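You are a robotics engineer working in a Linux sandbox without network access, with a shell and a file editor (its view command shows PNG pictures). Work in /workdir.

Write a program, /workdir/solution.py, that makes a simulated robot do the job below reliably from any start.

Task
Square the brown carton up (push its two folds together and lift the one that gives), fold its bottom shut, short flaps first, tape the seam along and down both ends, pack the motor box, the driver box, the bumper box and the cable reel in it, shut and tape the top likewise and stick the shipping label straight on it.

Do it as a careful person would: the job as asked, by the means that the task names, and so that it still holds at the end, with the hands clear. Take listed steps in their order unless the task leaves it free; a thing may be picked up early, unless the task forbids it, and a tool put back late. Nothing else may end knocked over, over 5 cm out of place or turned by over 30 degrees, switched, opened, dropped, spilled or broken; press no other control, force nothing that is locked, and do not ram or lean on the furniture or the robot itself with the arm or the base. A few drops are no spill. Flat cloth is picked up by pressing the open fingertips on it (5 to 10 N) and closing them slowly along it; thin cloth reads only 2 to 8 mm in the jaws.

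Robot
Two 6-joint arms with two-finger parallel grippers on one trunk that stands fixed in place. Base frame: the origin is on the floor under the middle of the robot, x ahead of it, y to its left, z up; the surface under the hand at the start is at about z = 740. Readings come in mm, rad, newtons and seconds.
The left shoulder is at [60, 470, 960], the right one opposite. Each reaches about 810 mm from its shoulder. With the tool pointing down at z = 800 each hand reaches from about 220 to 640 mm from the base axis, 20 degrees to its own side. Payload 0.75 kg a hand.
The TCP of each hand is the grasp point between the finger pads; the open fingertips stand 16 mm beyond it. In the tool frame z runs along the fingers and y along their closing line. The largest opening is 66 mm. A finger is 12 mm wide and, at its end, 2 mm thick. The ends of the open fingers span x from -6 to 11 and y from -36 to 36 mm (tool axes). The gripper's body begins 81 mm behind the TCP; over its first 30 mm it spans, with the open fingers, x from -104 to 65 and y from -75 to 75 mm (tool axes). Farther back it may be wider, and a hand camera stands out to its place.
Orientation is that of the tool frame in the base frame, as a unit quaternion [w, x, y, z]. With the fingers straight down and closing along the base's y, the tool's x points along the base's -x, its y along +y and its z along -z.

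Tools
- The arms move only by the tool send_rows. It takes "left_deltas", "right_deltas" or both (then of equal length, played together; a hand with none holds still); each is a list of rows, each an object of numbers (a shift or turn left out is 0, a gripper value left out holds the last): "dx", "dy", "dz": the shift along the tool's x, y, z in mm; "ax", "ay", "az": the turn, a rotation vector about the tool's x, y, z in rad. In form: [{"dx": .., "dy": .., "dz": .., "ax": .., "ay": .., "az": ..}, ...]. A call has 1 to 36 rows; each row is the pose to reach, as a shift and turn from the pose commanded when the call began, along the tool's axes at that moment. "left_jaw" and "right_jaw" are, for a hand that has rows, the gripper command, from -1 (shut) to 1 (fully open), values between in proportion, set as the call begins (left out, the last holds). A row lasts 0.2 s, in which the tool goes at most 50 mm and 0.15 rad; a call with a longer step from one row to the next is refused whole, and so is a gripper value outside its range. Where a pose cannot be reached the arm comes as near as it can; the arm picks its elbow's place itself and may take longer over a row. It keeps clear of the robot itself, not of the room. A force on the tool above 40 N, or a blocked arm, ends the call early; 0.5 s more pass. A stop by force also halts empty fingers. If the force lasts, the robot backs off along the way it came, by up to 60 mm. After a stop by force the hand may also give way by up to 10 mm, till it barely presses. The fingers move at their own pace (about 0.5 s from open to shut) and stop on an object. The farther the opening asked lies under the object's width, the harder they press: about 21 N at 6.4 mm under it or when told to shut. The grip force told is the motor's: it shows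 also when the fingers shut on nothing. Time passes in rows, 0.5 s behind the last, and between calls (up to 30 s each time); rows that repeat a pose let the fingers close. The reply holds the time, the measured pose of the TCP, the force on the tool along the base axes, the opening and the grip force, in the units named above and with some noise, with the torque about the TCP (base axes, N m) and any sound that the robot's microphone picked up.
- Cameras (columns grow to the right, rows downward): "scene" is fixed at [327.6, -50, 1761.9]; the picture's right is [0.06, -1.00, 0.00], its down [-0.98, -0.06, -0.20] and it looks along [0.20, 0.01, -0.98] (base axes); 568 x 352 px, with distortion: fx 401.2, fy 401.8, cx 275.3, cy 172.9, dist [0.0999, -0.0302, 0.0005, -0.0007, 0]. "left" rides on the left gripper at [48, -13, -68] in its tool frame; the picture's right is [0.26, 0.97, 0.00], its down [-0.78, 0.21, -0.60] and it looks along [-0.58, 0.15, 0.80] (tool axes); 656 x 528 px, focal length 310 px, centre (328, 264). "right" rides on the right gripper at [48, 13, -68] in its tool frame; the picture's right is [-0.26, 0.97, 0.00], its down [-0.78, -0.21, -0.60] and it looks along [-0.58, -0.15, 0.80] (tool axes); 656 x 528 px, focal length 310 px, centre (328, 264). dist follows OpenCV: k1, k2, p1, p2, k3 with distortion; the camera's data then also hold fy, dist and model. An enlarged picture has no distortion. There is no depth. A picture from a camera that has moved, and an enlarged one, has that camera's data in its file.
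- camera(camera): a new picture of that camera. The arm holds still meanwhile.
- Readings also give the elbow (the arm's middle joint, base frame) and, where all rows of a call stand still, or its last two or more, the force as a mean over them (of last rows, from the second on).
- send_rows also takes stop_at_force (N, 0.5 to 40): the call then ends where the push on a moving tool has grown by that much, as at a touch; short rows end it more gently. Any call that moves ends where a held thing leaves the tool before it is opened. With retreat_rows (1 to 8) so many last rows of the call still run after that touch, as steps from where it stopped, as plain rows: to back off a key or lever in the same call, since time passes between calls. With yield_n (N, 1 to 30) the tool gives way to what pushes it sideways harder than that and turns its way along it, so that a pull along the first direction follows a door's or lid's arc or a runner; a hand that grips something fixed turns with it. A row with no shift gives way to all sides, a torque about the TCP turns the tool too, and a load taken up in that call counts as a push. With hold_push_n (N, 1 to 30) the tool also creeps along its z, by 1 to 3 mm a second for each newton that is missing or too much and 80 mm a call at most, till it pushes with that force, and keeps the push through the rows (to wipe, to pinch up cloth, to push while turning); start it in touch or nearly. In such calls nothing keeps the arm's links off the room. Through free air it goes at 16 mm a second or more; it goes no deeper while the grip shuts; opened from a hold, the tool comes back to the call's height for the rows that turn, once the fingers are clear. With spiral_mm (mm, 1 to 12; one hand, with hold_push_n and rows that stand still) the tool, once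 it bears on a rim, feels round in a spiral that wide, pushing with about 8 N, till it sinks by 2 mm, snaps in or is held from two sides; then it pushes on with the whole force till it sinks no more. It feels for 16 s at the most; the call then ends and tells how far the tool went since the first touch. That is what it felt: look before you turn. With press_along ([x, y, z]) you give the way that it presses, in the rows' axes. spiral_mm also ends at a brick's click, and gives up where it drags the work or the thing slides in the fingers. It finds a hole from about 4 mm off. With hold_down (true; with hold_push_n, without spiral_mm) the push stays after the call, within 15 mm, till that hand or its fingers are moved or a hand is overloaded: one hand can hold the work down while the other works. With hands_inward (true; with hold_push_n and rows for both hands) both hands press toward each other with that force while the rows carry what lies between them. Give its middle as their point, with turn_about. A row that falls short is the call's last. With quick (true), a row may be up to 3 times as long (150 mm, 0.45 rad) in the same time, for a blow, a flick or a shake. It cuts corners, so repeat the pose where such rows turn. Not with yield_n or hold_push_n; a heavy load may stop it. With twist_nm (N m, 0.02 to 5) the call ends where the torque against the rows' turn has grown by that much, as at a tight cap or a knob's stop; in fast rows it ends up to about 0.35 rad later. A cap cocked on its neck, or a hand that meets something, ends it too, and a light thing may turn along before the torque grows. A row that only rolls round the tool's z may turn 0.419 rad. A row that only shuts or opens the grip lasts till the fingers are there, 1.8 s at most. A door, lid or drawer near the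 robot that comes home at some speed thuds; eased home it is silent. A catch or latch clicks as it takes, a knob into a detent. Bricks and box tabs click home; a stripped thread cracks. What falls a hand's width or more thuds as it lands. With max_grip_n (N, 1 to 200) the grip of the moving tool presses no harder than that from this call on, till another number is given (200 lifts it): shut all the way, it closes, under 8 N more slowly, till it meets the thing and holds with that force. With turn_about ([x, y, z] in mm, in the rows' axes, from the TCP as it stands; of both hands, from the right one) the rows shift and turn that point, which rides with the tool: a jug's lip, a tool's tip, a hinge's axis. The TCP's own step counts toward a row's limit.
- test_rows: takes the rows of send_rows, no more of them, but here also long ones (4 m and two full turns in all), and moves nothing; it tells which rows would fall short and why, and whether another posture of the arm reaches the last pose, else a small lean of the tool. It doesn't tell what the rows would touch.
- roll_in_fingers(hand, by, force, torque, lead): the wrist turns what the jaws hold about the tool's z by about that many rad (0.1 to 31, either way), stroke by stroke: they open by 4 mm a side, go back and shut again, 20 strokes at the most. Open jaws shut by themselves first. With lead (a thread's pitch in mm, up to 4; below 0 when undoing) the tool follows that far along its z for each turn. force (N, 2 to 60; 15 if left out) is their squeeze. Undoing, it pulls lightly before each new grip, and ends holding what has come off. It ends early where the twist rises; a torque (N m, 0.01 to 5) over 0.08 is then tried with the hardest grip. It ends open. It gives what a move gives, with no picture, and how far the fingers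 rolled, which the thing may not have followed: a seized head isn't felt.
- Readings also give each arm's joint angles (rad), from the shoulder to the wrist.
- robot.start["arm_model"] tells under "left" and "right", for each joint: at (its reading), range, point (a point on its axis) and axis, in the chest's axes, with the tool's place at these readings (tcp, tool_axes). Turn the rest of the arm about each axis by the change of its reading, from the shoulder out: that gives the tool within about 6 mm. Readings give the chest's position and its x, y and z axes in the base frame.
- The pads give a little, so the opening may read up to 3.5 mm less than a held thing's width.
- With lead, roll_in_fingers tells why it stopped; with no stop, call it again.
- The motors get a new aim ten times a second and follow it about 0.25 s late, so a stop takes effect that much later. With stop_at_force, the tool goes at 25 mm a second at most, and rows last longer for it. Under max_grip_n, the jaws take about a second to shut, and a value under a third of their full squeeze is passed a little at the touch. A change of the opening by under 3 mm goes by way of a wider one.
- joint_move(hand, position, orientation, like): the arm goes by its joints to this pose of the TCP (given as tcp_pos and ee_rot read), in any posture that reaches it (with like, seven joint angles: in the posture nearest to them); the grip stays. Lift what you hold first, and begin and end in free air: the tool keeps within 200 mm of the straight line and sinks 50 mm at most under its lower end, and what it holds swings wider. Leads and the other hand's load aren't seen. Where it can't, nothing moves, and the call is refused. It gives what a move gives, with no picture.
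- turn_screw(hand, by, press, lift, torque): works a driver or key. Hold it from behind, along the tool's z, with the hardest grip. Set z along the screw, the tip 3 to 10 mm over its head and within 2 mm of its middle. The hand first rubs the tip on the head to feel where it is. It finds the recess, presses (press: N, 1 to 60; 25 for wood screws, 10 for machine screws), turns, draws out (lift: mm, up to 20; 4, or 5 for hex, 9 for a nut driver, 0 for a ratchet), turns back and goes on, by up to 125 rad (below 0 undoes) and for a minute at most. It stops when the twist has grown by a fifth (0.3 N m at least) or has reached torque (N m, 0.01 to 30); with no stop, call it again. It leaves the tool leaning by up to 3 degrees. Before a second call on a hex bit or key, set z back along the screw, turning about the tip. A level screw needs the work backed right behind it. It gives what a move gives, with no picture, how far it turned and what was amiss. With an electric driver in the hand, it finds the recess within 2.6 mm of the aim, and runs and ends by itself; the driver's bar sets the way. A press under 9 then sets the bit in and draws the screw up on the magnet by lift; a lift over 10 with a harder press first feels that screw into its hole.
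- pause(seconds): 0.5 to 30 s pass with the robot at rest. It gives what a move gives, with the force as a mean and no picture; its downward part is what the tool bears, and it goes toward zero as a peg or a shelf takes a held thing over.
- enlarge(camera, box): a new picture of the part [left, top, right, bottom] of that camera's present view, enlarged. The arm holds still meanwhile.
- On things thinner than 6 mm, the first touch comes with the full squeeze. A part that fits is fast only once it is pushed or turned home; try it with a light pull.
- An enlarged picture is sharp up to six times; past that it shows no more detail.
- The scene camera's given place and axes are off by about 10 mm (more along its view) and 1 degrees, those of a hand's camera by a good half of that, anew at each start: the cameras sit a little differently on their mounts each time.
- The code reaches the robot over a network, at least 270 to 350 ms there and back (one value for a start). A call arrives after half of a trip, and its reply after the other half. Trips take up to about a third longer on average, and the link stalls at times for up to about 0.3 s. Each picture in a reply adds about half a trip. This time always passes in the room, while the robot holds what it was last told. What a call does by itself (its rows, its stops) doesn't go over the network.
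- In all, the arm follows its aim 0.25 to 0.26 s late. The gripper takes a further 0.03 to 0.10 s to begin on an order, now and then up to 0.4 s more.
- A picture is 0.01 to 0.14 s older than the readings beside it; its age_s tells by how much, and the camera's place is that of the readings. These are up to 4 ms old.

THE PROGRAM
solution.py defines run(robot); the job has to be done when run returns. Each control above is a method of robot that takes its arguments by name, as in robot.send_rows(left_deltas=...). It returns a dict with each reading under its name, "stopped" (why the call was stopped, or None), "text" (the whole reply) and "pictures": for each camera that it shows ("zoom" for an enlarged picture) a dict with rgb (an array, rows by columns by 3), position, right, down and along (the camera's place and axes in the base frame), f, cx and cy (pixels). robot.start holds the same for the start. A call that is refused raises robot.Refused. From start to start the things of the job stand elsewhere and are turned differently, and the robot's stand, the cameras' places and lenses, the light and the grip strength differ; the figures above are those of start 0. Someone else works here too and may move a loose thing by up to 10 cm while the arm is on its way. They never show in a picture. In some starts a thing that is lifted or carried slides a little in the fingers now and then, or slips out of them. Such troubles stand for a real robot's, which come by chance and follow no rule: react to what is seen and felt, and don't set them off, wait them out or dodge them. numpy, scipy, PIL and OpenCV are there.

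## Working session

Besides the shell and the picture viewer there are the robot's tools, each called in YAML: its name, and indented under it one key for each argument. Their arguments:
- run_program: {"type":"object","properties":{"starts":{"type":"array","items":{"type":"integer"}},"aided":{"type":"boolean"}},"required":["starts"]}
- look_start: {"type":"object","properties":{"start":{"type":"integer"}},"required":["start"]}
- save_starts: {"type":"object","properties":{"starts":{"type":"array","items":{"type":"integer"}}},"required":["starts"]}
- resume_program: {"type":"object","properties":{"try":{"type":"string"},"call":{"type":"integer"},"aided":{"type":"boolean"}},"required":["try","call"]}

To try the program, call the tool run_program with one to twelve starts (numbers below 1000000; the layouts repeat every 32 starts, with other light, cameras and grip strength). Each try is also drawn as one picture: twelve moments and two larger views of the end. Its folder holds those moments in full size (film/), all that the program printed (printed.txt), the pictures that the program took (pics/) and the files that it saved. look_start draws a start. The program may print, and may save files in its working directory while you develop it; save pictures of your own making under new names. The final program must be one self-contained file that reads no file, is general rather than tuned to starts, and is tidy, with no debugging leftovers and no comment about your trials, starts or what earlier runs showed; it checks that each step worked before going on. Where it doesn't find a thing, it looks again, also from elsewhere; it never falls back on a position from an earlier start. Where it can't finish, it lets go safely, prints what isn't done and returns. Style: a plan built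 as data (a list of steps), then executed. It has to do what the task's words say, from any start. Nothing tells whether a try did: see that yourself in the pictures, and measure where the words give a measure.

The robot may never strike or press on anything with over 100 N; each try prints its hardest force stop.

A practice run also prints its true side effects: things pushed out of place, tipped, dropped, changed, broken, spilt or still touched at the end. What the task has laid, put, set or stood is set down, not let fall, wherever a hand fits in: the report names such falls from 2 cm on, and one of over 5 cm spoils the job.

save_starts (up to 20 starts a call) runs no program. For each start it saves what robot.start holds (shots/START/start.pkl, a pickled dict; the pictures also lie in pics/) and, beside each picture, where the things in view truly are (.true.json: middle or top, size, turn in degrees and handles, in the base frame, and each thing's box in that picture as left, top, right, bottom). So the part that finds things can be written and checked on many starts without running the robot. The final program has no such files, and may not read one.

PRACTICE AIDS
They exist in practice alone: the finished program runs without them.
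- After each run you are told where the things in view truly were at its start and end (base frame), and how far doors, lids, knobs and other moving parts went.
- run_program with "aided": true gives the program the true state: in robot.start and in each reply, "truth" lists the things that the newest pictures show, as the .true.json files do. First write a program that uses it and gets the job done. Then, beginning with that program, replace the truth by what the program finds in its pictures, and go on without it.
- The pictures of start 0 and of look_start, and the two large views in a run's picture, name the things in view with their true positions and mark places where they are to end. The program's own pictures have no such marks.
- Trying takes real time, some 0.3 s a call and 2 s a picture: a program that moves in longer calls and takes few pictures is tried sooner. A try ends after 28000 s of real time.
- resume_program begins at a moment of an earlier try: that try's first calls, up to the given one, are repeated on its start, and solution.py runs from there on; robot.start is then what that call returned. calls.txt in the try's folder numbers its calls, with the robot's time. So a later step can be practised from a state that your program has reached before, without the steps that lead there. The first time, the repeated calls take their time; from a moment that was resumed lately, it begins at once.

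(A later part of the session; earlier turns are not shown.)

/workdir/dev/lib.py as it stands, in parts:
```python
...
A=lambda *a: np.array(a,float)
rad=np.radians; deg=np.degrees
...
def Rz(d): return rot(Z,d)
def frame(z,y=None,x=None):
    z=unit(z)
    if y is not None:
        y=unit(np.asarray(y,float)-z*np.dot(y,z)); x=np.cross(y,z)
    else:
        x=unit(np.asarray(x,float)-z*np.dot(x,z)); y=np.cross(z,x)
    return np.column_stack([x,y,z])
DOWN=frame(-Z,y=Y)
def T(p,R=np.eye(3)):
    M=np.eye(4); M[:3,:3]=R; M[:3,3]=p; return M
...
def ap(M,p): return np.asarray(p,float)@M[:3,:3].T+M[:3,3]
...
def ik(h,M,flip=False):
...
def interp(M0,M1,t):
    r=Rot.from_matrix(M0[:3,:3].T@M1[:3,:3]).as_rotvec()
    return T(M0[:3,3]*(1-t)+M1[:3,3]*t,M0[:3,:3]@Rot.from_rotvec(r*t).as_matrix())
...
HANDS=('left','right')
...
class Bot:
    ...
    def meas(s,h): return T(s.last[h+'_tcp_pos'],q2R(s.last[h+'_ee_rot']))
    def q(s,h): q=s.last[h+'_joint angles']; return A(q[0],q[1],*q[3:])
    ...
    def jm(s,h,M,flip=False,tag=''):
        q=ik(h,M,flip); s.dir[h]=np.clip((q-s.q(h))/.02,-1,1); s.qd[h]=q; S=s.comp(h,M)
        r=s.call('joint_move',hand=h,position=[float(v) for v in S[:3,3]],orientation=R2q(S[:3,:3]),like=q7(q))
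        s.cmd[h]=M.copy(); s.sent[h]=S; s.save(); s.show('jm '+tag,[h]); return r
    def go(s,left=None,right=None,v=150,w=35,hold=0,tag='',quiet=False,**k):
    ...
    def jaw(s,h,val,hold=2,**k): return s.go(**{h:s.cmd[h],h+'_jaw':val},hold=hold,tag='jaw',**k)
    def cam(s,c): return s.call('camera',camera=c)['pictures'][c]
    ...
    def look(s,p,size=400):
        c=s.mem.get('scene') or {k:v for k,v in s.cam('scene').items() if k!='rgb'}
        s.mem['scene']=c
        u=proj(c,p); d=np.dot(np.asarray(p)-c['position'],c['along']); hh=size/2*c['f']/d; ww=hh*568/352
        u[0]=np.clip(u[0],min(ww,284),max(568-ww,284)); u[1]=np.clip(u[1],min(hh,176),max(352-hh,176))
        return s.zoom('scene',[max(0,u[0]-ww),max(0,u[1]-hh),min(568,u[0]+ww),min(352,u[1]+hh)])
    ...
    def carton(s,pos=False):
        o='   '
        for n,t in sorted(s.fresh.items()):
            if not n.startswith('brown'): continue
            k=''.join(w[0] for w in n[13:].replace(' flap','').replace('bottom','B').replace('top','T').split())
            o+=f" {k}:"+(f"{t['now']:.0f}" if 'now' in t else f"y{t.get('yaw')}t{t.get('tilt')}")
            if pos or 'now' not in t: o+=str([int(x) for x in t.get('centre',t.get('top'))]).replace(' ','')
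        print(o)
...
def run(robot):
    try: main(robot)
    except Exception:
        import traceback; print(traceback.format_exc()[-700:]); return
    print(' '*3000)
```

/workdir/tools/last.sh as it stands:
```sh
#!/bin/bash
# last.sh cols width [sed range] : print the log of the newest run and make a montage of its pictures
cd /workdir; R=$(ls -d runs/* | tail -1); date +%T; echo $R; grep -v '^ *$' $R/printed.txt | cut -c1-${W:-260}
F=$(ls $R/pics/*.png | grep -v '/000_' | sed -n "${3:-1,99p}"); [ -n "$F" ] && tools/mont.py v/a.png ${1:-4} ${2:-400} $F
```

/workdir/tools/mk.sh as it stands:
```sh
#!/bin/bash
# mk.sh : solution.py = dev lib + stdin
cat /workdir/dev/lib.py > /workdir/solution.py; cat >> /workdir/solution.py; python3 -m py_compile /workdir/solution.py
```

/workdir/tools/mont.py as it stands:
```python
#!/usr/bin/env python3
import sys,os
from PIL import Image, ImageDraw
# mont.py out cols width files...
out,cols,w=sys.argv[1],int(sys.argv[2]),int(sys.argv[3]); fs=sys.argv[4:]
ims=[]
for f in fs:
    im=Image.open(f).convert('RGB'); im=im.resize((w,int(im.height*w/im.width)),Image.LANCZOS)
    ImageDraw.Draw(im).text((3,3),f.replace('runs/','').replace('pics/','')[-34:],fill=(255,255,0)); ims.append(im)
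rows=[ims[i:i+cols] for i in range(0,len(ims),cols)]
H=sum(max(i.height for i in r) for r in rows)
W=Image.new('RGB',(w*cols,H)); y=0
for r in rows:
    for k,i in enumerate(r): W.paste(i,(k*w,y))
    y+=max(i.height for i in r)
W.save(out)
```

View /workdir/v/a.png

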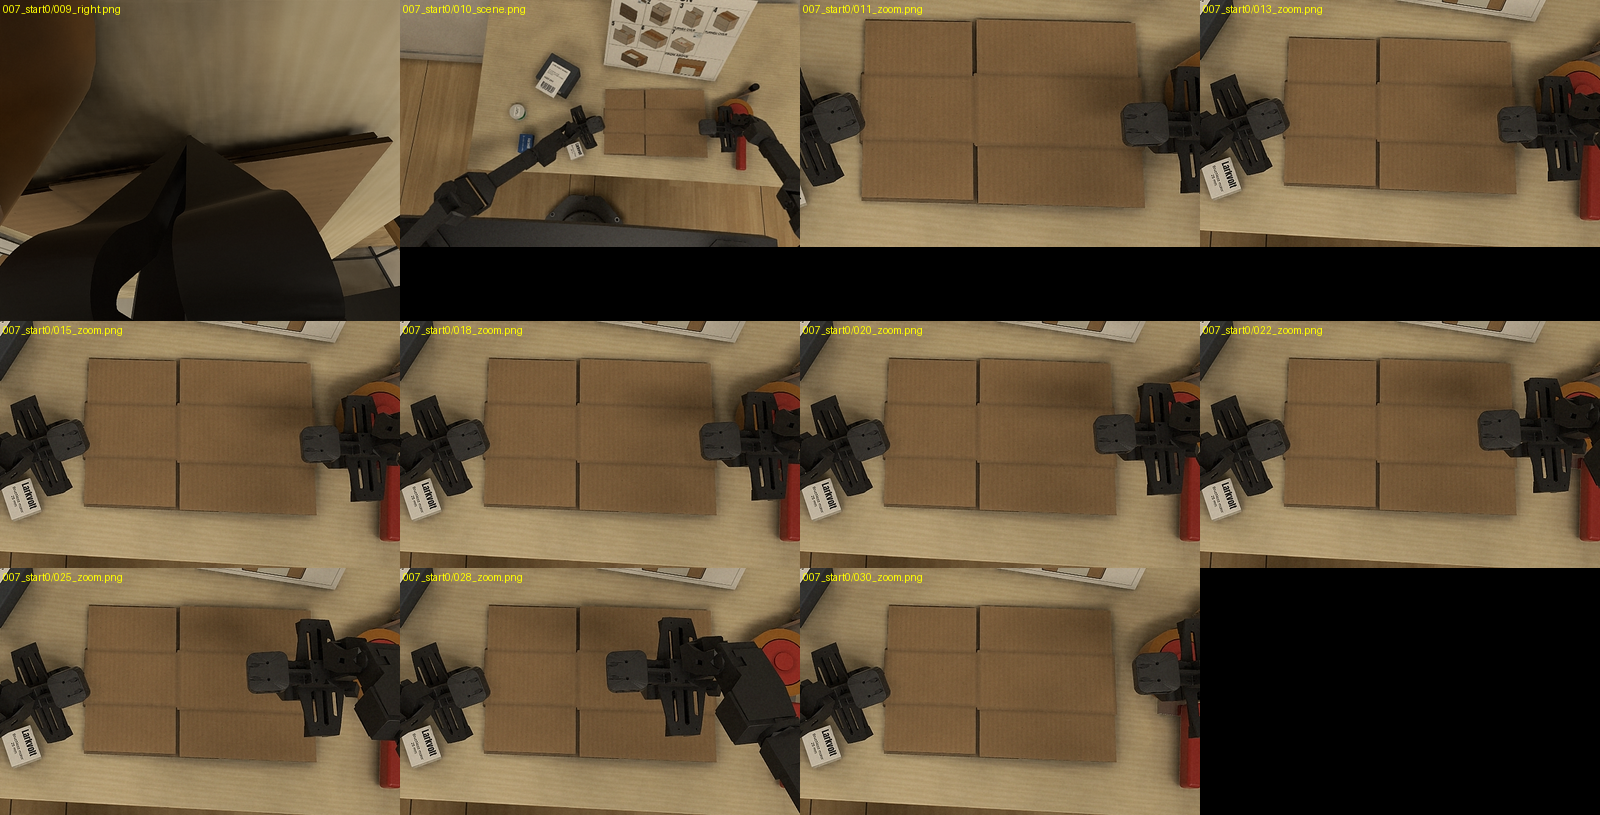

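```bash
cd /workdir && tools/mk.sh <<'EOF'
def main(robot):
    b=Bot(robot)
    C=T([470,-75,740],Rz(0))   # front wall centre
    RL=C[:3,:3]@frame([0.2,-0.5,-0.85],y=X)
    RR=C[:3,:3]@frame([0,0.6,-.8],y=-X)
    b.jm('left',T(ap(C,[0,135,100]),RL))
    b.jm('right',T(ap(C,[0,-290,120]),RR))
    b.go(left=T(ap(C,[0,135,17]),RL),right=T(ap(C,[0,-290,19]),RR),left_jaw=.3,right_jaw=.3,v=80)
    for d in (15,22,30):
        b.go(left=T(ap(C,[0,125,12]),RL),right=T(ap(C,[0,-285+d,18]),RR),tag=f'd{d}')
    b.cam('right'); b.carton()
    for a in (5,10,20,35,50,70,90):
        b.go(right=T(ap(C,[0,-108-a/9-150*np.cos(rad(a)),18+135*np.sin(rad(a))]),RR),v=40,tag=f'a{a}')
        b.look(ap(C,[0,-75,0]),400); b.carton()
    b.go(right=T(ap(C,[0,-200,140]),RR),v=60,hold=2,tag=f'back')
    b.look(ap(C,[0,-75,0]),400); b.carton()
    b.go(right=T(ap(C,[0,-300,100]),RR),v=60,hold=2,tag=f'back')
    b.look(ap(C,[0,-75,0]),400); b.carton()
EOF
```

```text
(no output)
```

run_program:
  starts: [26]
  aided: true

```text
start 26: the program ran to its end; ended at 36 s after 26 calls; force stops 1, the hardest at 40 N; side effects: spares carton left is still touched; picture: runs/008_start26/film.png
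truly, at the start (base frame, mm): brown carton middle [470.0, -75.0, 742.0], turned -90.0 degrees; motor box middle [344.0, 121.0, 759.0], turned 34.0 degrees; brown carton inside top [428.0, -75.0, 818.0], turned -90.0 degrees; driver box middle [546.0, 274.0, 751.0], turned -87.0 degrees; bumper box middle [496.0, 115.0, 756.0], turned -67.0 degrees; cable reel middle [364.0, 305.0, 757.0], turned 94.0 degrees; shipping label middle [600.0, 150.0, 815.0], turned -90.0 degrees; brown carton front bottom flap middle [384.0, -75.0, 742.0], turned to 0.0 degrees (shut 90.0, open 0.0); brown carton left bottom flap middle [388.0, -40.0, 748.0], turned to 0.0 degrees (shut 90.0, open 0.0); brown carton back bottom flap middle [384.0, -225.0, 751.0], turned to 0.0 degrees (shut 90.0, open 0.0); brown carton left wall middle [470.0, -40.0, 748.0], turned to 2.0 degrees (shut 90.0, open 0.0); label feeder middle [626.0, 150.0, 777.0], turned -90.0 degrees; brown carton back wall middle [470.0, -225.0, 751.0], turned to 178.0 degrees (shut 90.0, open 0.0); brown carton left top flap middle [552.0, -40.0, 748.0], turned to 0.0 degrees (shut 90.0, open 0.0); brown carton front top flap middle [556.0, -75.0, 742.0], turned to 0.0 degrees (shut 90.0, open 0.0); brown carton back top flap middle [556.0, -225.0, 751.0], turned to 0.0 degrees (shut 90.0, open 0.0)
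truly, at the end (base frame, mm): brown carton middle [466.0, -86.0, 742.0], turned -88.0 degrees; motor box middle [344.0, 121.0, 759.0], turned 34.0 degrees; brown carton inside top [424.0, -88.0, 818.0], turned -88.0 degrees; driver box middle [546.0, 274.0, 751.0], turned -87.0 degrees; bumper box middle [496.0, 115.0, 756.0], turned -67.0 degrees; cable reel middle [364.0, 305.0, 757.0], turned 94.0 degrees; shipping label middle [600.0, 150.0, 815.0], turned -90.0 degrees; brown carton left wall middle [465.0, -51.0, 748.0], turned to 2.0 degrees (shut 90.0, open 0.0); brown carton left top flap middle [547.0, -47.0, 748.0], turned to 0.0 degrees (shut 90.0, open 0.0); brown carton left bottom flap middle [383.0, -55.0, 748.0], turned to 0.0 degrees (shut 90.0, open 0.0); red tape gun middle [512.0, -466.0, 769.0], turned 2.0 degrees; brown carton right wall middle [474.0, -271.0, 744.0], turned to 2.0 degrees (shut 90.0, open 0.0); brown carton front top flap middle [553.0, -82.0, 742.0], turned to 0.0 degrees (shut 90.0, open 0.0); brown carton front bottom flap middle [380.0, -90.0, 742.0], turned to 0.0 degrees (shut 90.0, open 0.0); brown carton right bottom flap middle [392.0, -274.0, 744.0], turned to 0.0 degrees (shut 90.0, open 0.0); brown carton back wall middle [473.0, -236.0, 751.0], turned to 178.0 degrees (shut 90.0, open 0.0)
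truly, parts that move: brown carton front bottom flap turns from 90 (shut) to 0 (open) degrees: 0 at the start, 0 to 0 on the way, 0 at the end; brown carton left bottom flap turns from 90 (shut) to 0 (open) degrees: 0 at the start, 0 to 0 on the way, 0 at the end; brown carton back bottom flap turns from 90 (shut) to 0 (open) degrees: 0 at the start, 0 to 0 on the way, 0 at the end; brown carton left wall turns from 90 (shut) to 0 (open) degrees: 2 at the start, 2 to 2 on the way, 2 at the end; brown carton back wall turns from 90 (shut) to 0 (open) degrees: 178 at the start, 178 to 178 on the way, 178 at the end; brown carton left top flap turns from 90 (shut) to 0 (open) degrees: 0 at the start, 0 to 0 on the way, 0 at the end; brown carton front top flap turns from 90 (shut) to 0 (open) degrees: 0 at the start, 0 to 0 on the way, 0 at the end; brown carton back top flap turns from 90 (shut) to 0 (open) degrees: 0 at the start, 0 to 0 on the way, 0 at the end
```

```bash
/workdir/tools/last.sh 4 400
```

```text
13:38:47
runs/008_start26
[1 t=2 w=2] jm  |l p[470.   58.9 842.5] e[ 0.  -1.1  2.5] r[-0.2  0.  -0. ] F[-6.   3.   1.7] w66.1 
[2 t=6 w=5] jm  |r p[ 470.2 -365.3  859.1] e[ 0.2 -0.3 -0.9] r[ 0.2  0.1 -0.1] F[0.7 1.1 2.4] w66.1 
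[3 t=8 w=9]  |l p[473.2  59.8 771.4] e[ 3.2 -0.2 14.4] r[-1.  -0.2  0. ] F[-13.7  14.7  21. ] w44.1 |r p[ 477.2 -361.7  771.3] e[ 7.2  3.3 12.3] r[ 0.7 -1.6  0.6] F[-7.8  1.3 16.7] w41.4 
[4 t=9 w=11] STOP d15 |l p[479.8  55.2 772.2] e[ 9.8  5.2 20.2] r[-1.2 -0.9  0.4] F[ 2.3 -3.8  0.8] w44.8 |r p[ 480.9 -357.8  767.4] e[ 10.9 -12.8   9.4] r[ 0.4 -1.8 -1.4] F[ 0.5 -0.5 -1.7] w42.9 {'stopped': 'stopped in row 1 (left hand): the force on the tool
[5 t=10 w=12] d22 |l p[483.   53.6 771.8] e[13.   3.6 19.8] r[-0.9 -1.5  1.1] F[-5.8 11.   8.2] w44.8 |r p[ 477.9 -349.2  765.4] e[  7.9 -11.2   7.4] r[-0.  -1.4 -1.1] F[ 3.8 -5.9  5.2] w42.9 {'stops so far': '1, the hardest at 40 N'}
[6 t=12 w=14] d30 |l p[483.5  53.6 771.8] e[13.5  3.6 19.8] r[-0.9 -1.6  1.2] F[-7.3 11.8  8.2] w45.2 |r p[ 478.1 -349.4  765.2] e[  8.1 -19.4   7.2] r[-0.1 -1.1 -1.9] F[ -1.6 -10.8   5.6] w43.7 {'stops so far': '1, the hardest at 40 N'}
    :y-90.0t1[471,-77,743] bw:178 fB:0 i:y-90.0tNone[429,-77,819] lB:0 lT:0 lw:2 rB:0 rT:-0 rw:2
[8 t=13 w=20] a5 |r p[ 474.4 -335.   778.6] e[ 4.4 -2.   8.8] r[ 0.  -1.2  0.2] F[ 4.6 -0.3 -4.1] w42.9 {'stops so far': '1, the hardest at 40 N'}
    :y-88.0t0[466,-84,742] bB:0 bT:0 bw:178 i:y-88.0tNone[424,-86,818] lB:0 lT:0 lw:2 rB:0 rT:-0 rw:2
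[11 t=16 w=25] a10 |r p[ 473.4 -334.6  788.4] e[ 3.4 -2.8  7. ] r[-0.2 -1.1 -0. ] F[ 3.8  0.4 -4.3] w42.9 {'stops so far': '1, the hardest at 40 N'}
    :y-88.0t0[466,-84,742] bB:0 bT:0 bw:178 i:y-88.0tNone[424,-86,818] lB:0 lT:0 lw:2 rB:0 rT:-0 rw:2
[13 t=18 w=29] a20 |r p[ 472.  -326.8  811.8] e[ 2.  -0.6  7.6] r[-0.2 -1.1  0.5] F[ 3.9  0.6 -4.2] w42.9 {'stops so far': '1, the hardest at 40 N'}
    :y-88.0t0[466,-85,742] bB:0 bT:0 bw:178 i:y-88.0tNone[424,-86,818] lB:0 lT:0 lw:2 rB:0 rT:-0 rw:2
[15 t=20 w=34] a35 |r p[ 473.2 -310.7  845.1] e[ 3.2 -0.9  9.7] r[ 0.2 -1.2  0.4] F[-0.2 -0.3 -3.7] w42.9 {'stops so far': '1, the hardest at 40 N'}
    :y-88.0t0[466,-85,742] bB:0 bw:178 fT:0 i:y-88.0tNone[424,-87,818] lB:0 lT:0 lw:2 rB:0 rT:-0 rw:2
[17 t=23 w=39] a50 |r p[ 472.6 -285.   870.8] e[ 2.6 -0.   9.4] r[-0.  -1.5  0.7] F[-0.3 -0.7 -3.7] w42.9 {'stops so far': '1, the hardest at 40 N'}
    :y-88.0t0[466,-85,742] bB:0 bw:178 fB:0 fT:0 i:y-88.0tNone[424,-87,818] lB:0 lT:0 lw:2 rB:0 rw:2
[19 t=25 w=44] a70 |r p[ 471.  -242.8  894.5] e[ 1.  -0.7  9.6] r[-0.3 -1.4  0.7] F[-0.4 -1.  -4.1] w42.9 {'stops so far': '1, the hardest at 40 N'}
    :y-88.0t0[466,-85,742] bB:0 bT:0 bw:178 fB:0 fT:0 i:y-88.0tNone[424,-87,818] lB:0 lT:0 lw:2 rw:2
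[21 t=28 w=49] a90 |r p[ 471.3 -193.1  903.5] e[ 1.3 -0.1 10.5] r[-0.2 -2.1  0.5] F[-5.3 -2.9  0.3] w42.9 {'stops so far': '1, the hardest at 40 N'}
    :y-88.0t0[466,-86,742] bB:0 bT:0 bw:178 fB:0 fT:0 i:y-88.0tNone[424,-87,818] lB:0 lT:0 lw:2 rw:2
[23 t=31 w=54] back |r p[ 470.2 -276.   889.2] e[ 0.2 -1.   9.2] r[ 0.3 -1.4  0.2] F[ 6.4  0.9 -2.6] w42.9 {'stops so far': '1, the hardest at 40 N'}
    :y-88.0t0[466,-86,742] bB:0 bw:178 fB:0 fT:0 i:y-88.0tNone[424,-88,818] lB:0 lT:0 lw:2 rB:0 rw:2
[25 t=35 w=61] back |r p[ 471.1 -377.4  849.6] e[ 1.1 -2.4  9.6] r[ 0.3 -1.1  0.7] F[-0.9  0.3  2.1] w42.9 {'stops so far': '1, the hardest at 40 N'}
    :y-88.0t0[466,-86,742] bw:178 fB:0 fT:0 i:y-88.0tNone[424,-88,818] lB:0 lT:0 lw:2 rB:0 rw:2
```

View /workdir/v/a.png

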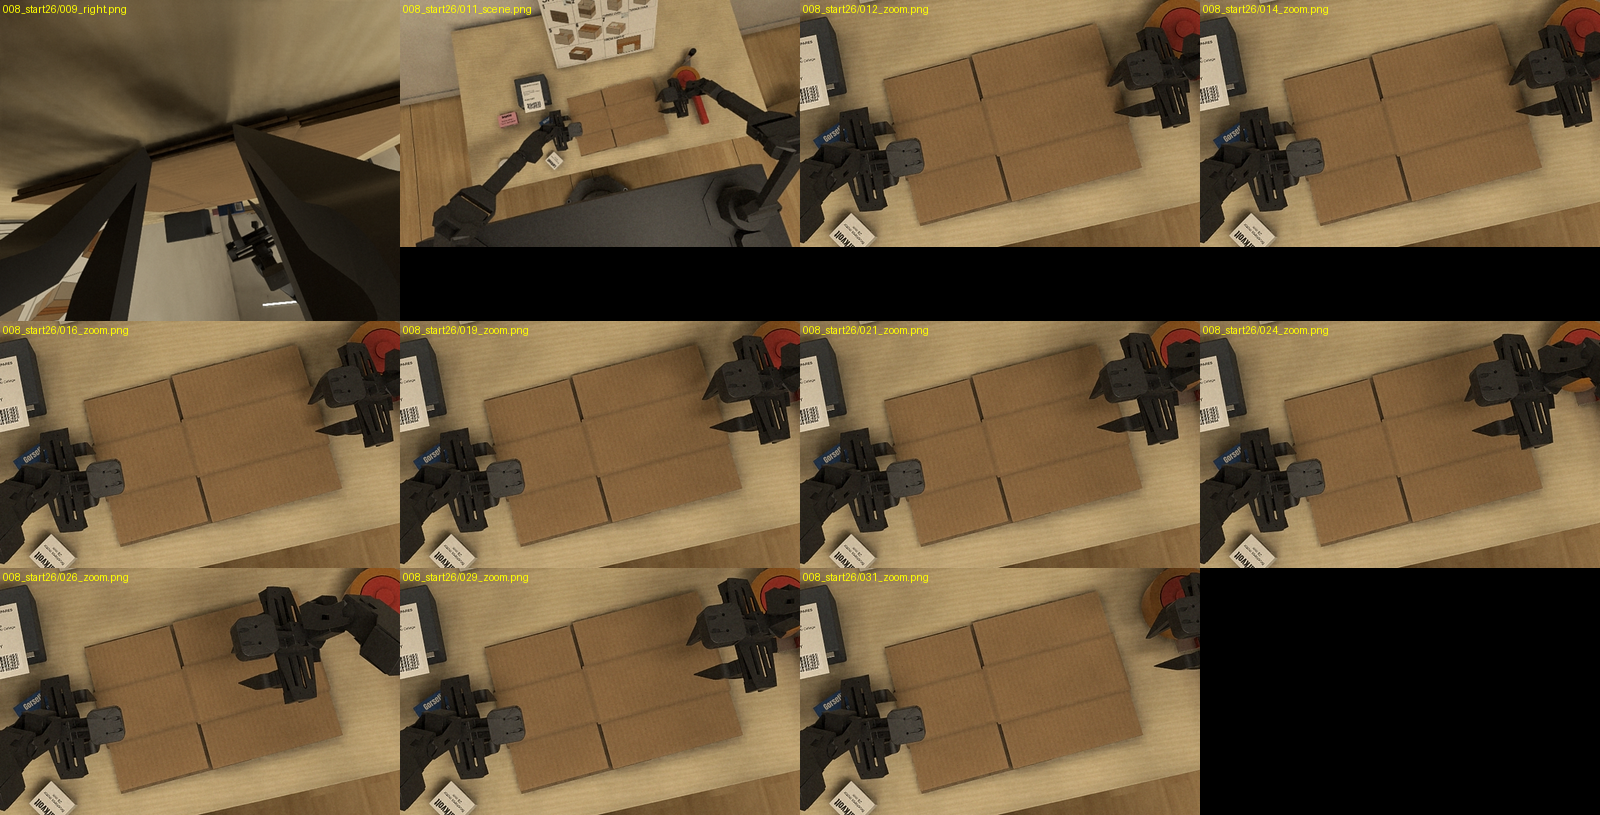

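```bash
cd /workdir && tools/mk.sh <<'EOF'
def main(robot):
    b=Bot(robot)
    rng=np.random.default_rng(5)
    N={'left':'bumper box','right':'motor box'}
    b.jm('left',T([350,330,1050],DOWN))
    rec=[]
    for h in ('right','left'):
        t=b.truth[N[h]]; R=Rz((t['yaw']+90)%180-90)@DOWN; p=A(*t['centre'])
        b.jm(h,T(p+[0,0,90],R)); b.cam(h); b.go(**{h:T(p+[0,0,6],R)},v=70); b.cam(h); b.jaw(h,-1); b.cam(h); print(b.fresh.get(N[h]))
        rec.append((h,b.q(h),b.meas(h),b.fresh.get(N[h]),b.dir[h]))
        b.go(**{h:T(p+[0,0,150],R)},v=100)
        b.jm(h,T([350,330 if h=='left' else -330,1000],DOWN))
    def ok(h,M0,M1):
        s=1 if h=='left' else -1; q0=None
        for t in np.linspace(0,1,12):
            M=interp(M0,M1,t); q=ik(h,M)
            if q is None or q[4]<0.25 or q[4]>2.05 or q[2]<0.55 or q[2]>2.5 or abs(q[3])>2.8 or abs(q[5])>2.8: return False
            p=M[:3,3]
            if p[2]<900 or p[2]>1100 or s*p[1]<100 or p[0]>600 or p[0]<270 or s*p[1]>650: return False
            if q0 is not None and np.abs(q-q0).max()>.4: return False
            q0=q
        return True
    for i in range(45):
        tg={}
        for h in HANDS:
            while True:
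                M=T(b.cmd[h][:3,3]+rng.normal(size=3)*100,Rot.from_rotvec(rng.normal(size=3)*.7).as_matrix()@b.cmd[h][:3,:3])
                if M[2,2]<-0.05 and ok(h,b.cmd[h],M): break
            tg[h]=M
        b.go(**tg,quiet=True,v=200,w=42)
        for h in HANDS:
            b.cam(h); rec.append((h,b.q(h),b.meas(h),b.fresh.get(N[h]),b.dir[h]))
        pickle.dump(rec,open('rec.pkl','wb'))
EOF
```

```text
(no output)
```

run_program:
  starts: [0,32,64]
  aided: true

```text
start 0: the program ran to its end; ended at 2 s after 1 calls; force stops 0; side effects: none; picture: runs/009_start0/film.png
truly, at the start (base frame, mm): motor box middle [410.0, 20.0, 759.0], turned -157.0 degrees; brown carton inside top [489.0, -190.0, 818.0], turned -88.0 degrees; driver box middle [425.0, 108.0, 751.0], turned 159.0 degrees; bumper box middle [428.0, 198.0, 756.0], turned 180.0 degrees; cable reel middle [541.0, 239.0, 757.0], turned 179.0 degrees; shipping label middle [655.0, 112.0, 815.0], turned -118.0 degrees; brown carton left bottom flap middle [447.0, -156.0, 748.0], turned to 0.0 degrees (shut 90.0, open 0.0); brown carton front bottom flap middle [445.0, -191.0, 742.0], turned to 0.0 degrees (shut 90.0, open 0.0); brown carton left wall middle [530.0, -154.0, 748.0], turned to 2.0 degrees (shut 90.0, open 0.0); brown carton back bottom flap middle [449.0, -341.0, 751.0], turned to 0.0 degrees (shut 90.0, open 0.0); brown carton back wall middle [535.0, -339.0, 751.0], turned to 178.0 degrees (shut 90.0, open 0.0); brown carton left top flap middle [612.0, -151.0, 748.0], turned to 0.0 degrees (shut 90.0, open 0.0); brown carton front top flap middle [617.0, -186.0, 742.0], turned to 0.0 degrees (shut 90.0, open 0.0); brown carton back top flap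 middle [622.0, -336.0, 751.0], turned to 0.0 degrees (shut 90.0, open 0.0); label feeder middle [678.0, 100.0, 777.0], turned -118.0 degrees; red tape gun middle [527.0, -537.0, 769.0], turned -3.0 degrees
truly, at the end (base frame, mm): motor box middle [410.0, 20.0, 759.0], turned -157.0 degrees; brown carton inside top [489.0, -190.0, 818.0], turned -88.0 degrees; driver box middle [425.0, 108.0, 751.0], turned 159.0 degrees; bumper box middle [428.0, 198.0, 756.0], turned 180.0 degrees; cable reel middle [541.0, 239.0, 757.0], turned 179.0 degrees; shipping label middle [655.0, 112.0, 815.0], turned -118.0 degrees; brown carton left bottom flap middle [447.0, -156.0, 748.0], turned to 0.0 degrees (shut 90.0, open 0.0); brown carton front bottom flap middle [445.0, -191.0, 742.0], turned to 0.0 degrees (shut 90.0, open 0.0); brown carton left wall middle [530.0, -154.0, 748.0], turned to 2.0 degrees (shut 90.0, open 0.0); brown carton back bottom flap middle [449.0, -341.0, 751.0], turned to 0.0 degrees (shut 90.0, open 0.0); brown carton back wall middle [535.0, -339.0, 751.0], turned to 178.0 degrees (shut 90.0, open 0.0); brown carton left top flap middle [612.0, -151.0, 748.0], turned to 0.0 degrees (shut 90.0, open 0.0); brown carton front top flap middle [617.0, -186.0, 742.0], turned to 0.0 degrees (shut 90.0, open 0.0); brown carton back top flap middle [622.0, -336.0, 751.0], turned to 0.0 degrees (shut 90.0, open 0.0); red tape gun middle [527.0, -537.0, 769.0], turned -3.0 degrees
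truly, parts that move: brown carton left bottom flap turns from 90 (shut) to 0 (open) degrees: 0 at the start, 0 to 0 on the way, 0 at the end; brown carton front bottom flap turns from 90 (shut) to 0 (open) degrees: 0 at the start, 0 to 0 on the way, 0 at the end; brown carton left wall turns from 90 (shut) to 0 (open) degrees: 2 at the start, 2 to 2 on the way, 2 at the end; brown carton back bottom flap turns from 90 (shut) to 0 (open) degrees: 0 at the start, 0 to 0 on the way, 0 at the end; brown carton back wall turns from 90 (shut) to 0 (open) degrees: 178 at the start, 178 to 178 on the way, 178 at the end; brown carton left top flap turns from 90 (shut) to 0 (open) degrees: 0 at the start, 0 to 0 on the way, 0 at the end; brown carton front top flap turns from 90 (shut) to 0 (open) degrees: 0 at the start, 0 to 0 on the way, 0 at the end; brown carton back top flap turns from 90 (shut) to 0 (open) degrees: 0 at the start, 0 to 0 on the way, 0 at the end
[1 t=1 w=1] jm  |l p[ 349.8  331.1 1050.3] e[-0.2  1.1  0.3] r[ 0.1 -0.1  0.1] F[ 4.3 -2.4  2.3] w65.9 
Traceback (most recent call last):
  File "solution.py", line 188, in run
    try: main(robot)
         ~~~~^^^^^^^
  File "solution.py", line 200, in main
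    b.jm(h,T(p+[0,0,90],R)); b.cam(h); b.go(**{h:T(p+[0,0,6],R)},v=70); b.cam(h); b.jaw(h,-1); b.cam(h); print(b.fresh.get(N[h]))
    ~~~~^^^^^^^^^^^^^^^^^^^
  File "solution.py", line 106, in jm
    q=ik(h,M,flip); s.dir[h]=np.clip((q-s.q(h))/.02,-1,1); s.qd[h]=q; S=s.comp(h,M)
                                      ~^~~~~~~
TypeError: unsupported operand type(s) for -: 'NoneType' and 'float'

start 32: the program ran to its end; ended at 2 s after 1 calls; force stops 0; side effects: none; picture: runs/009_start32/film.png
truly, at the start (base frame, mm): motor box middle [410.0, 20.0, 759.0], turned -157.0 degrees; brown carton inside top [489.0, -190.0, 818.0], turned -88.0 degrees; driver box middle [425.0, 108.0, 751.0], turned 159.0 degrees; bumper box middle [428.0, 198.0, 756.0], turned 180.0 degrees; cable reel middle [541.0, 239.0, 757.0], turned 179.0 degrees; shipping label middle [655.0, 112.0, 815.0], turned -118.0 degrees; brown carton left bottom flap middle [447.0, -156.0, 748.0], turned to 0.0 degrees (shut 90.0, open 0.0); brown carton front bottom flap middle [445.0, -191.0, 742.0], turned to 0.0 degrees (shut 90.0, open 0.0); brown carton left wall middle [530.0, -154.0, 748.0], turned to 2.0 degrees (shut 90.0, open 0.0); brown carton back bottom flap middle [449.0, -341.0, 751.0], turned to 0.0 degrees (shut 90.0, open 0.0); brown carton left top flap middle [612.0, -151.0, 748.0], turned to 0.0 degrees (shut 90.0, open 0.0); brown carton back wall middle [535.0, -339.0, 751.0], turned to 178.0 degrees (shut 90.0, open 0.0); brown carton front top flap middle [617.0, -186.0, 742.0], turned to 0.0 degrees (shut 90.0, open 0.0); brown carton back top flap middle [622.0, -336.0, 751.0], turned to 0.0 degrees (shut 90.0, open 0.0); label feeder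 middle [678.0, 100.0, 777.0], turned -118.0 degrees
truly, at the end (base frame, mm): motor box middle [410.0, 20.0, 759.0], turned -157.0 degrees; brown carton inside top [489.0, -190.0, 818.0], turned -88.0 degrees; driver box middle [425.0, 108.0, 751.0], turned 159.0 degrees; bumper box middle [428.0, 198.0, 756.0], turned 180.0 degrees; cable reel middle [541.0, 239.0, 757.0], turned 179.0 degrees; shipping label middle [655.0, 112.0, 815.0], turned -118.0 degrees; brown carton left bottom flap middle [447.0, -156.0, 748.0], turned to 0.0 degrees (shut 90.0, open 0.0); brown carton front bottom flap middle [445.0, -191.0, 742.0], turned to 0.0 degrees (shut 90.0, open 0.0); brown carton left wall middle [530.0, -154.0, 748.0], turned to 2.0 degrees (shut 90.0, open 0.0); brown carton back bottom flap middle [449.0, -341.0, 751.0], turned to 0.0 degrees (shut 90.0, open 0.0); brown carton left top flap middle [612.0, -151.0, 748.0], turned to 0.0 degrees (shut 90.0, open 0.0); brown carton back wall middle [535.0, -339.0, 751.0], turned to 178.0 degrees (shut 90.0, open 0.0); brown carton front top flap middle [617.0, -186.0, 742.0], turned to 0.0 degrees (shut 90.0, open 0.0); brown carton back top flap middle [622.0, -336.0, 751.0], turned to 0.0 degrees (shut 90.0, open 0.0)
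truly, parts that move: brown carton left bottom flap turns from 90 (shut) to 0 (open) degrees: 0 at the start, 0 to 0 on the way, 0 at the end; brown carton front bottom flap turns from 90 (shut) to 0 (open) degrees: 0 at the start, 0 to 0 on the way, 0 at the end; brown carton left wall turns from 90 (shut) to 0 (open) degrees: 2 at the start, 2 to 2 on the way, 2 at the end; brown carton back bottom flap turns from 90 (shut) to 0 (open) degrees: 0 at the start, 0 to 0 on the way, 0 at the end; brown carton left top flap turns from 90 (shut) to 0 (open) degrees: 0 at the start, 0 to 0 on the way, 0 at the end; brown carton back wall turns from 90 (shut) to 0 (open) degrees: 178 at the start, 178 to 178 on the way, 178 at the end; brown carton front top flap turns from 90 (shut) to 0 (open) degrees: 0 at the start, 0 to 0 on the way, 0 at the end; brown carton back top flap turns from 90 (shut) to 0 (open) degrees: 0 at the start, 0 to 0 on the way, 0 at the end
[1 t=1 w=1] jm  |l p[ 351.3  330.9 1050.8] e[1.3 0.9 0.8] r[-0.1 -0.3  0. ] F[ 4.7 -2.4  2.5] w65.9 
Traceback (most recent call last):
  File "solution.py", line 188, in run
    try: main(robot)
         ~~~~^^^^^^^
  File "solution.py", line 200, in main
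    b.jm(h,T(p+[0,0,90],R)); b.cam(h); b.go(**{h:T(p+[0,0,6],R)},v=70); b.cam(h); b.jaw(h,-1); b.cam(h); print(b.fresh.get(N[h]))
    ~~~~^^^^^^^^^^^^^^^^^^^
  File "solution.py", line 106, in jm
    q=ik(h,M,flip); s.dir[h]=np.clip((q-s.q(h))/.02,-1,1); s.qd[h]=q; S=s.comp(h,M)
                                      ~^~~~~~~
TypeError: unsupported operand type(s) for -: 'NoneType' and 'float'

start 64: the program ran to its end; ended at 2 s after 1 calls; force stops 0; side effects: none; picture: runs/009_start64/film.png
truly, at the start (base frame, mm): motor box middle [410.0, 20.0, 759.0], turned -157.0 degrees; brown carton inside top [489.0, -190.0, 818.0], turned -88.0 degrees; driver box middle [425.0, 108.0, 751.0], turned 159.0 degrees; bumper box middle [428.0, 198.0, 756.0], turned 180.0 degrees; cable reel middle [541.0, 239.0, 757.0], turned 179.0 degrees; shipping label middle [655.0, 112.0, 815.0], turned -118.0 degrees; brown carton front bottom flap middle [445.0, -191.0, 742.0], turned to 0.0 degrees (shut 90.0, open 0.0); brown carton back bottom flap middle [449.0, -341.0, 751.0], turned to 0.0 degrees (shut 90.0, open 0.0); brown carton left bottom flap middle [447.0, -156.0, 748.0], turned to 0.0 degrees (shut 90.0, open 0.0); brown carton back wall middle [535.0, -339.0, 751.0], turned to 178.0 degrees (shut 90.0, open 0.0); brown carton left wall middle [530.0, -154.0, 748.0], turned to 2.0 degrees (shut 90.0, open 0.0); brown carton front top flap middle [617.0, -186.0, 742.0], turned to 0.0 degrees (shut 90.0, open 0.0); brown carton left top flap middle [612.0, -151.0, 748.0], turned to 0.0 degrees (shut 90.0, open 0.0); brown carton back top flap middle [622.0, -336.0, 751.0], turned to 0.0 degrees (shut 90.0, open 0.0); red tape gun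 middle [527.0, -537.0, 769.0], turned -3.0 degrees; label feeder middle [678.0, 100.0, 777.0], turned -118.0 degrees
truly, at the end (base frame, mm): motor box middle [410.0, 20.0, 759.0], turned -157.0 degrees; brown carton inside top [489.0, -190.0, 818.0], turned -88.0 degrees; driver box middle [425.0, 108.0, 751.0], turned 159.0 degrees; bumper box middle [428.0, 198.0, 756.0], turned 180.0 degrees; cable reel middle [541.0, 239.0, 757.0], turned 179.0 degrees; shipping label middle [655.0, 112.0, 815.0], turned -118.0 degrees; brown carton front bottom flap middle [445.0, -191.0, 742.0], turned to 0.0 degrees (shut 90.0, open 0.0); brown carton back bottom flap middle [449.0, -341.0, 751.0], turned to 0.0 degrees (shut 90.0, open 0.0); brown carton left bottom flap middle [447.0, -156.0, 748.0], turned to 0.0 degrees (shut 90.0, open 0.0); brown carton back wall middle [535.0, -339.0, 751.0], turned to 178.0 degrees (shut 90.0, open 0.0); brown carton left wall middle [530.0, -154.0, 748.0], turned to 2.0 degrees (shut 90.0, open 0.0); brown carton front top flap middle [617.0, -186.0, 742.0], turned to 0.0 degrees (shut 90.0, open 0.0); brown carton left top flap middle [612.0, -151.0, 748.0], turned to 0.0 degrees (shut 90.0, open 0.0); brown carton back top flap middle [622.0, -336.0, 751.0], turned to 0.0 degrees (shut 90.0, open 0.0); red tape gun middle [527.0, -537.0, 769.0], turned -3.0 degrees; leaflet middle [821.0, -285.0, 873.0], turned -97.0 degrees
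truly, parts that move: brown carton front bottom flap turns from 90 (shut) to 0 (open) degrees: 0 at the start, 0 to 0 on the way, 0 at the end; brown carton back bottom flap turns from 90 (shut) to 0 (open) degrees: 0 at the start, 0 to 0 on the way, 0 at the end; brown carton left bottom flap turns from 90 (shut) to 0 (open) degrees: 0 at the start, 0 to 0 on the way, 0 at the end; brown carton back wall turns from 90 (shut) to 0 (open) degrees: 178 at the start, 178 to 178 on the way, 178 at the end; brown carton left wall turns from 90 (shut) to 0 (open) degrees: 2 at the start, 2 to 2 on the way, 2 at the end; brown carton front top flap turns from 90 (shut) to 0 (open) degrees: 0 at the start, 0 to 0 on the way, 0 at the end; brown carton left top flap turns from 90 (shut) to 0 (open) degrees: 0 at the start, 0 to 0 on the way, 0 at the end; brown carton back top flap turns from 90 (shut) to 0 (open) degrees: 0 at the start, 0 to 0 on the way, 0 at the end
[1 t=1 w=1] jm  |l p[ 350.   330.2 1050.5] e[0.  0.2 0.5] r[ 0.  -0.1  0. ] F[ 3.9 -3.7  2.5] w65.9 
Traceback (most recent call last):
  File "solution.py", line 188, in run
    try: main(robot)
         ~~~~^^^^^^^
  File "solution.py", line 200, in main
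    b.jm(h,T(p+[0,0,90],R)); b.cam(h); b.go(**{h:T(p+[0,0,6],R)},v=70); b.cam(h); b.jaw(h,-1); b.cam(h); print(b.fresh.get(N[h]))
    ~~~~^^^^^^^^^^^^^^^^^^^
  File "solution.py", line 106, in jm
    q=ik(h,M,flip); s.dir[h]=np.clip((q-s.q(h))/.02,-1,1); s.qd[h]=q; S=s.comp(h,M)
                                      ~^~~~~~~
TypeError: unsupported operand type(s) for -: 'NoneType' and 'float'
```

```bash
/workdir/tools/last.sh 4 400 1,8p
```

```text
13:39:58
runs/009_start64
[1 t=1 w=1] jm  |l p[ 350.   330.2 1050.5] e[0.  0.2 0.5] r[ 0.  -0.1  0. ] F[ 3.9 -3.7  2.5] w65.9 
Traceback (most recent call last):
  File "solution.py", line 188, in run
    try: main(robot)
         ~~~~^^^^^^^
  File "solution.py", line 200, in main
    b.jm(h,T(p+[0,0,90],R)); b.cam(h); b.go(**{h:T(p+[0,0,6],R)},v=70); b.cam(h); b.jaw(h,-1); b.cam(h); print(b.fresh.get(N[h]))
    ~~~~^^^^^^^^^^^^^^^^^^^
  File "solution.py", line 106, in jm
    q=ik(h,M,flip); s.dir[h]=np.clip((q-s.q(h))/.02,-1,1); s.qd[h]=q; S=s.comp(h,M)
                                      ~^~~~~~~
TypeError: unsupported operand type(s) for -: 'NoneType' and 'float'
```

```bash
cd /workdir && cat > tools/dry.py <<'EOF'
import sys,os,pickle,json,io,contextlib,importlib.util,numpy as np
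sys.path.insert(0,'/workdir/dev'); import lib
st=int(sys.argv[1])%32
spec=importlib.util.spec_from_file_location('sol','/workdir/solution.py'); S=importlib.util.module_from_spec(spec); spec.loader.exec_module(S)
class Mock:
    class Refused(Exception): pass
    def __init__(s):
        s.start=pickle.load(open(f'/workdir/shots/{st}/start.pkl','rb'))
        s.start['truth']=[t for c in('scene','left','right') for t in json.load(open(f'/workdir/shots/{st}/pics/000_{c}.true.json'))['things']]
        s.s=dict(s.start); s.s['pictures']=dict(s.s['pictures'],zoom=s.s['pictures']['scene']); s.dry=True
    def __getattr__(s,n): return lambda **k: dict(s.s)
old=S.Bot.meas
S.Bot.meas=lambda s,h: s.cmd[h] if hasattr(s,'cmd') else old(s,h)
oq=S.Bot.q
S.Bot.q=lambda s,h: s.qd[h] if hasattr(s,'qd') else oq(s,h)
S.Bot.save=lambda s: None
os.makedirs(f'/tmp/dry_start{sys.argv[1]}',exist_ok=True); os.chdir(f'/tmp/dry_start{sys.argv[1]}')
o=io.StringIO()
with contextlib.redirect_stdout(o): S.run(Mock())
L=o.getvalue().splitlines()
bad=[l[:200] for l in L if any(k in l for k in('UNREACH','LIMIT','Error','File "','COLL','DRY'))]
print('\n'.join(bad[:25]) if bad else 'dry ok')
EOF
cat > tools/mk.sh <<'EOF'
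#!/bin/bash
# mk.sh START : solution.py = dev lib + stdin, then dry run
cat /workdir/dev/lib.py > /workdir/solution.py; tee /workdir/dev/exp.py >> /workdir/solution.py; for s in "$@"; do python3 /workdir/tools/dry.py $s; done
EOF
sed -n '/^def main/,$p' runs/009_start0/solution.py | sed "s/R=Rz((t\['yaw'\]+90)%180-90)@DOWN;/R=Rz((t['yaw']+90)%180-90)@rot(Y,-15 if h=='right' else 0)@DOWN;/" > /tmp/e.py; tools/mk.sh 0 < /tmp/e.py
```

```text
dry ok
```

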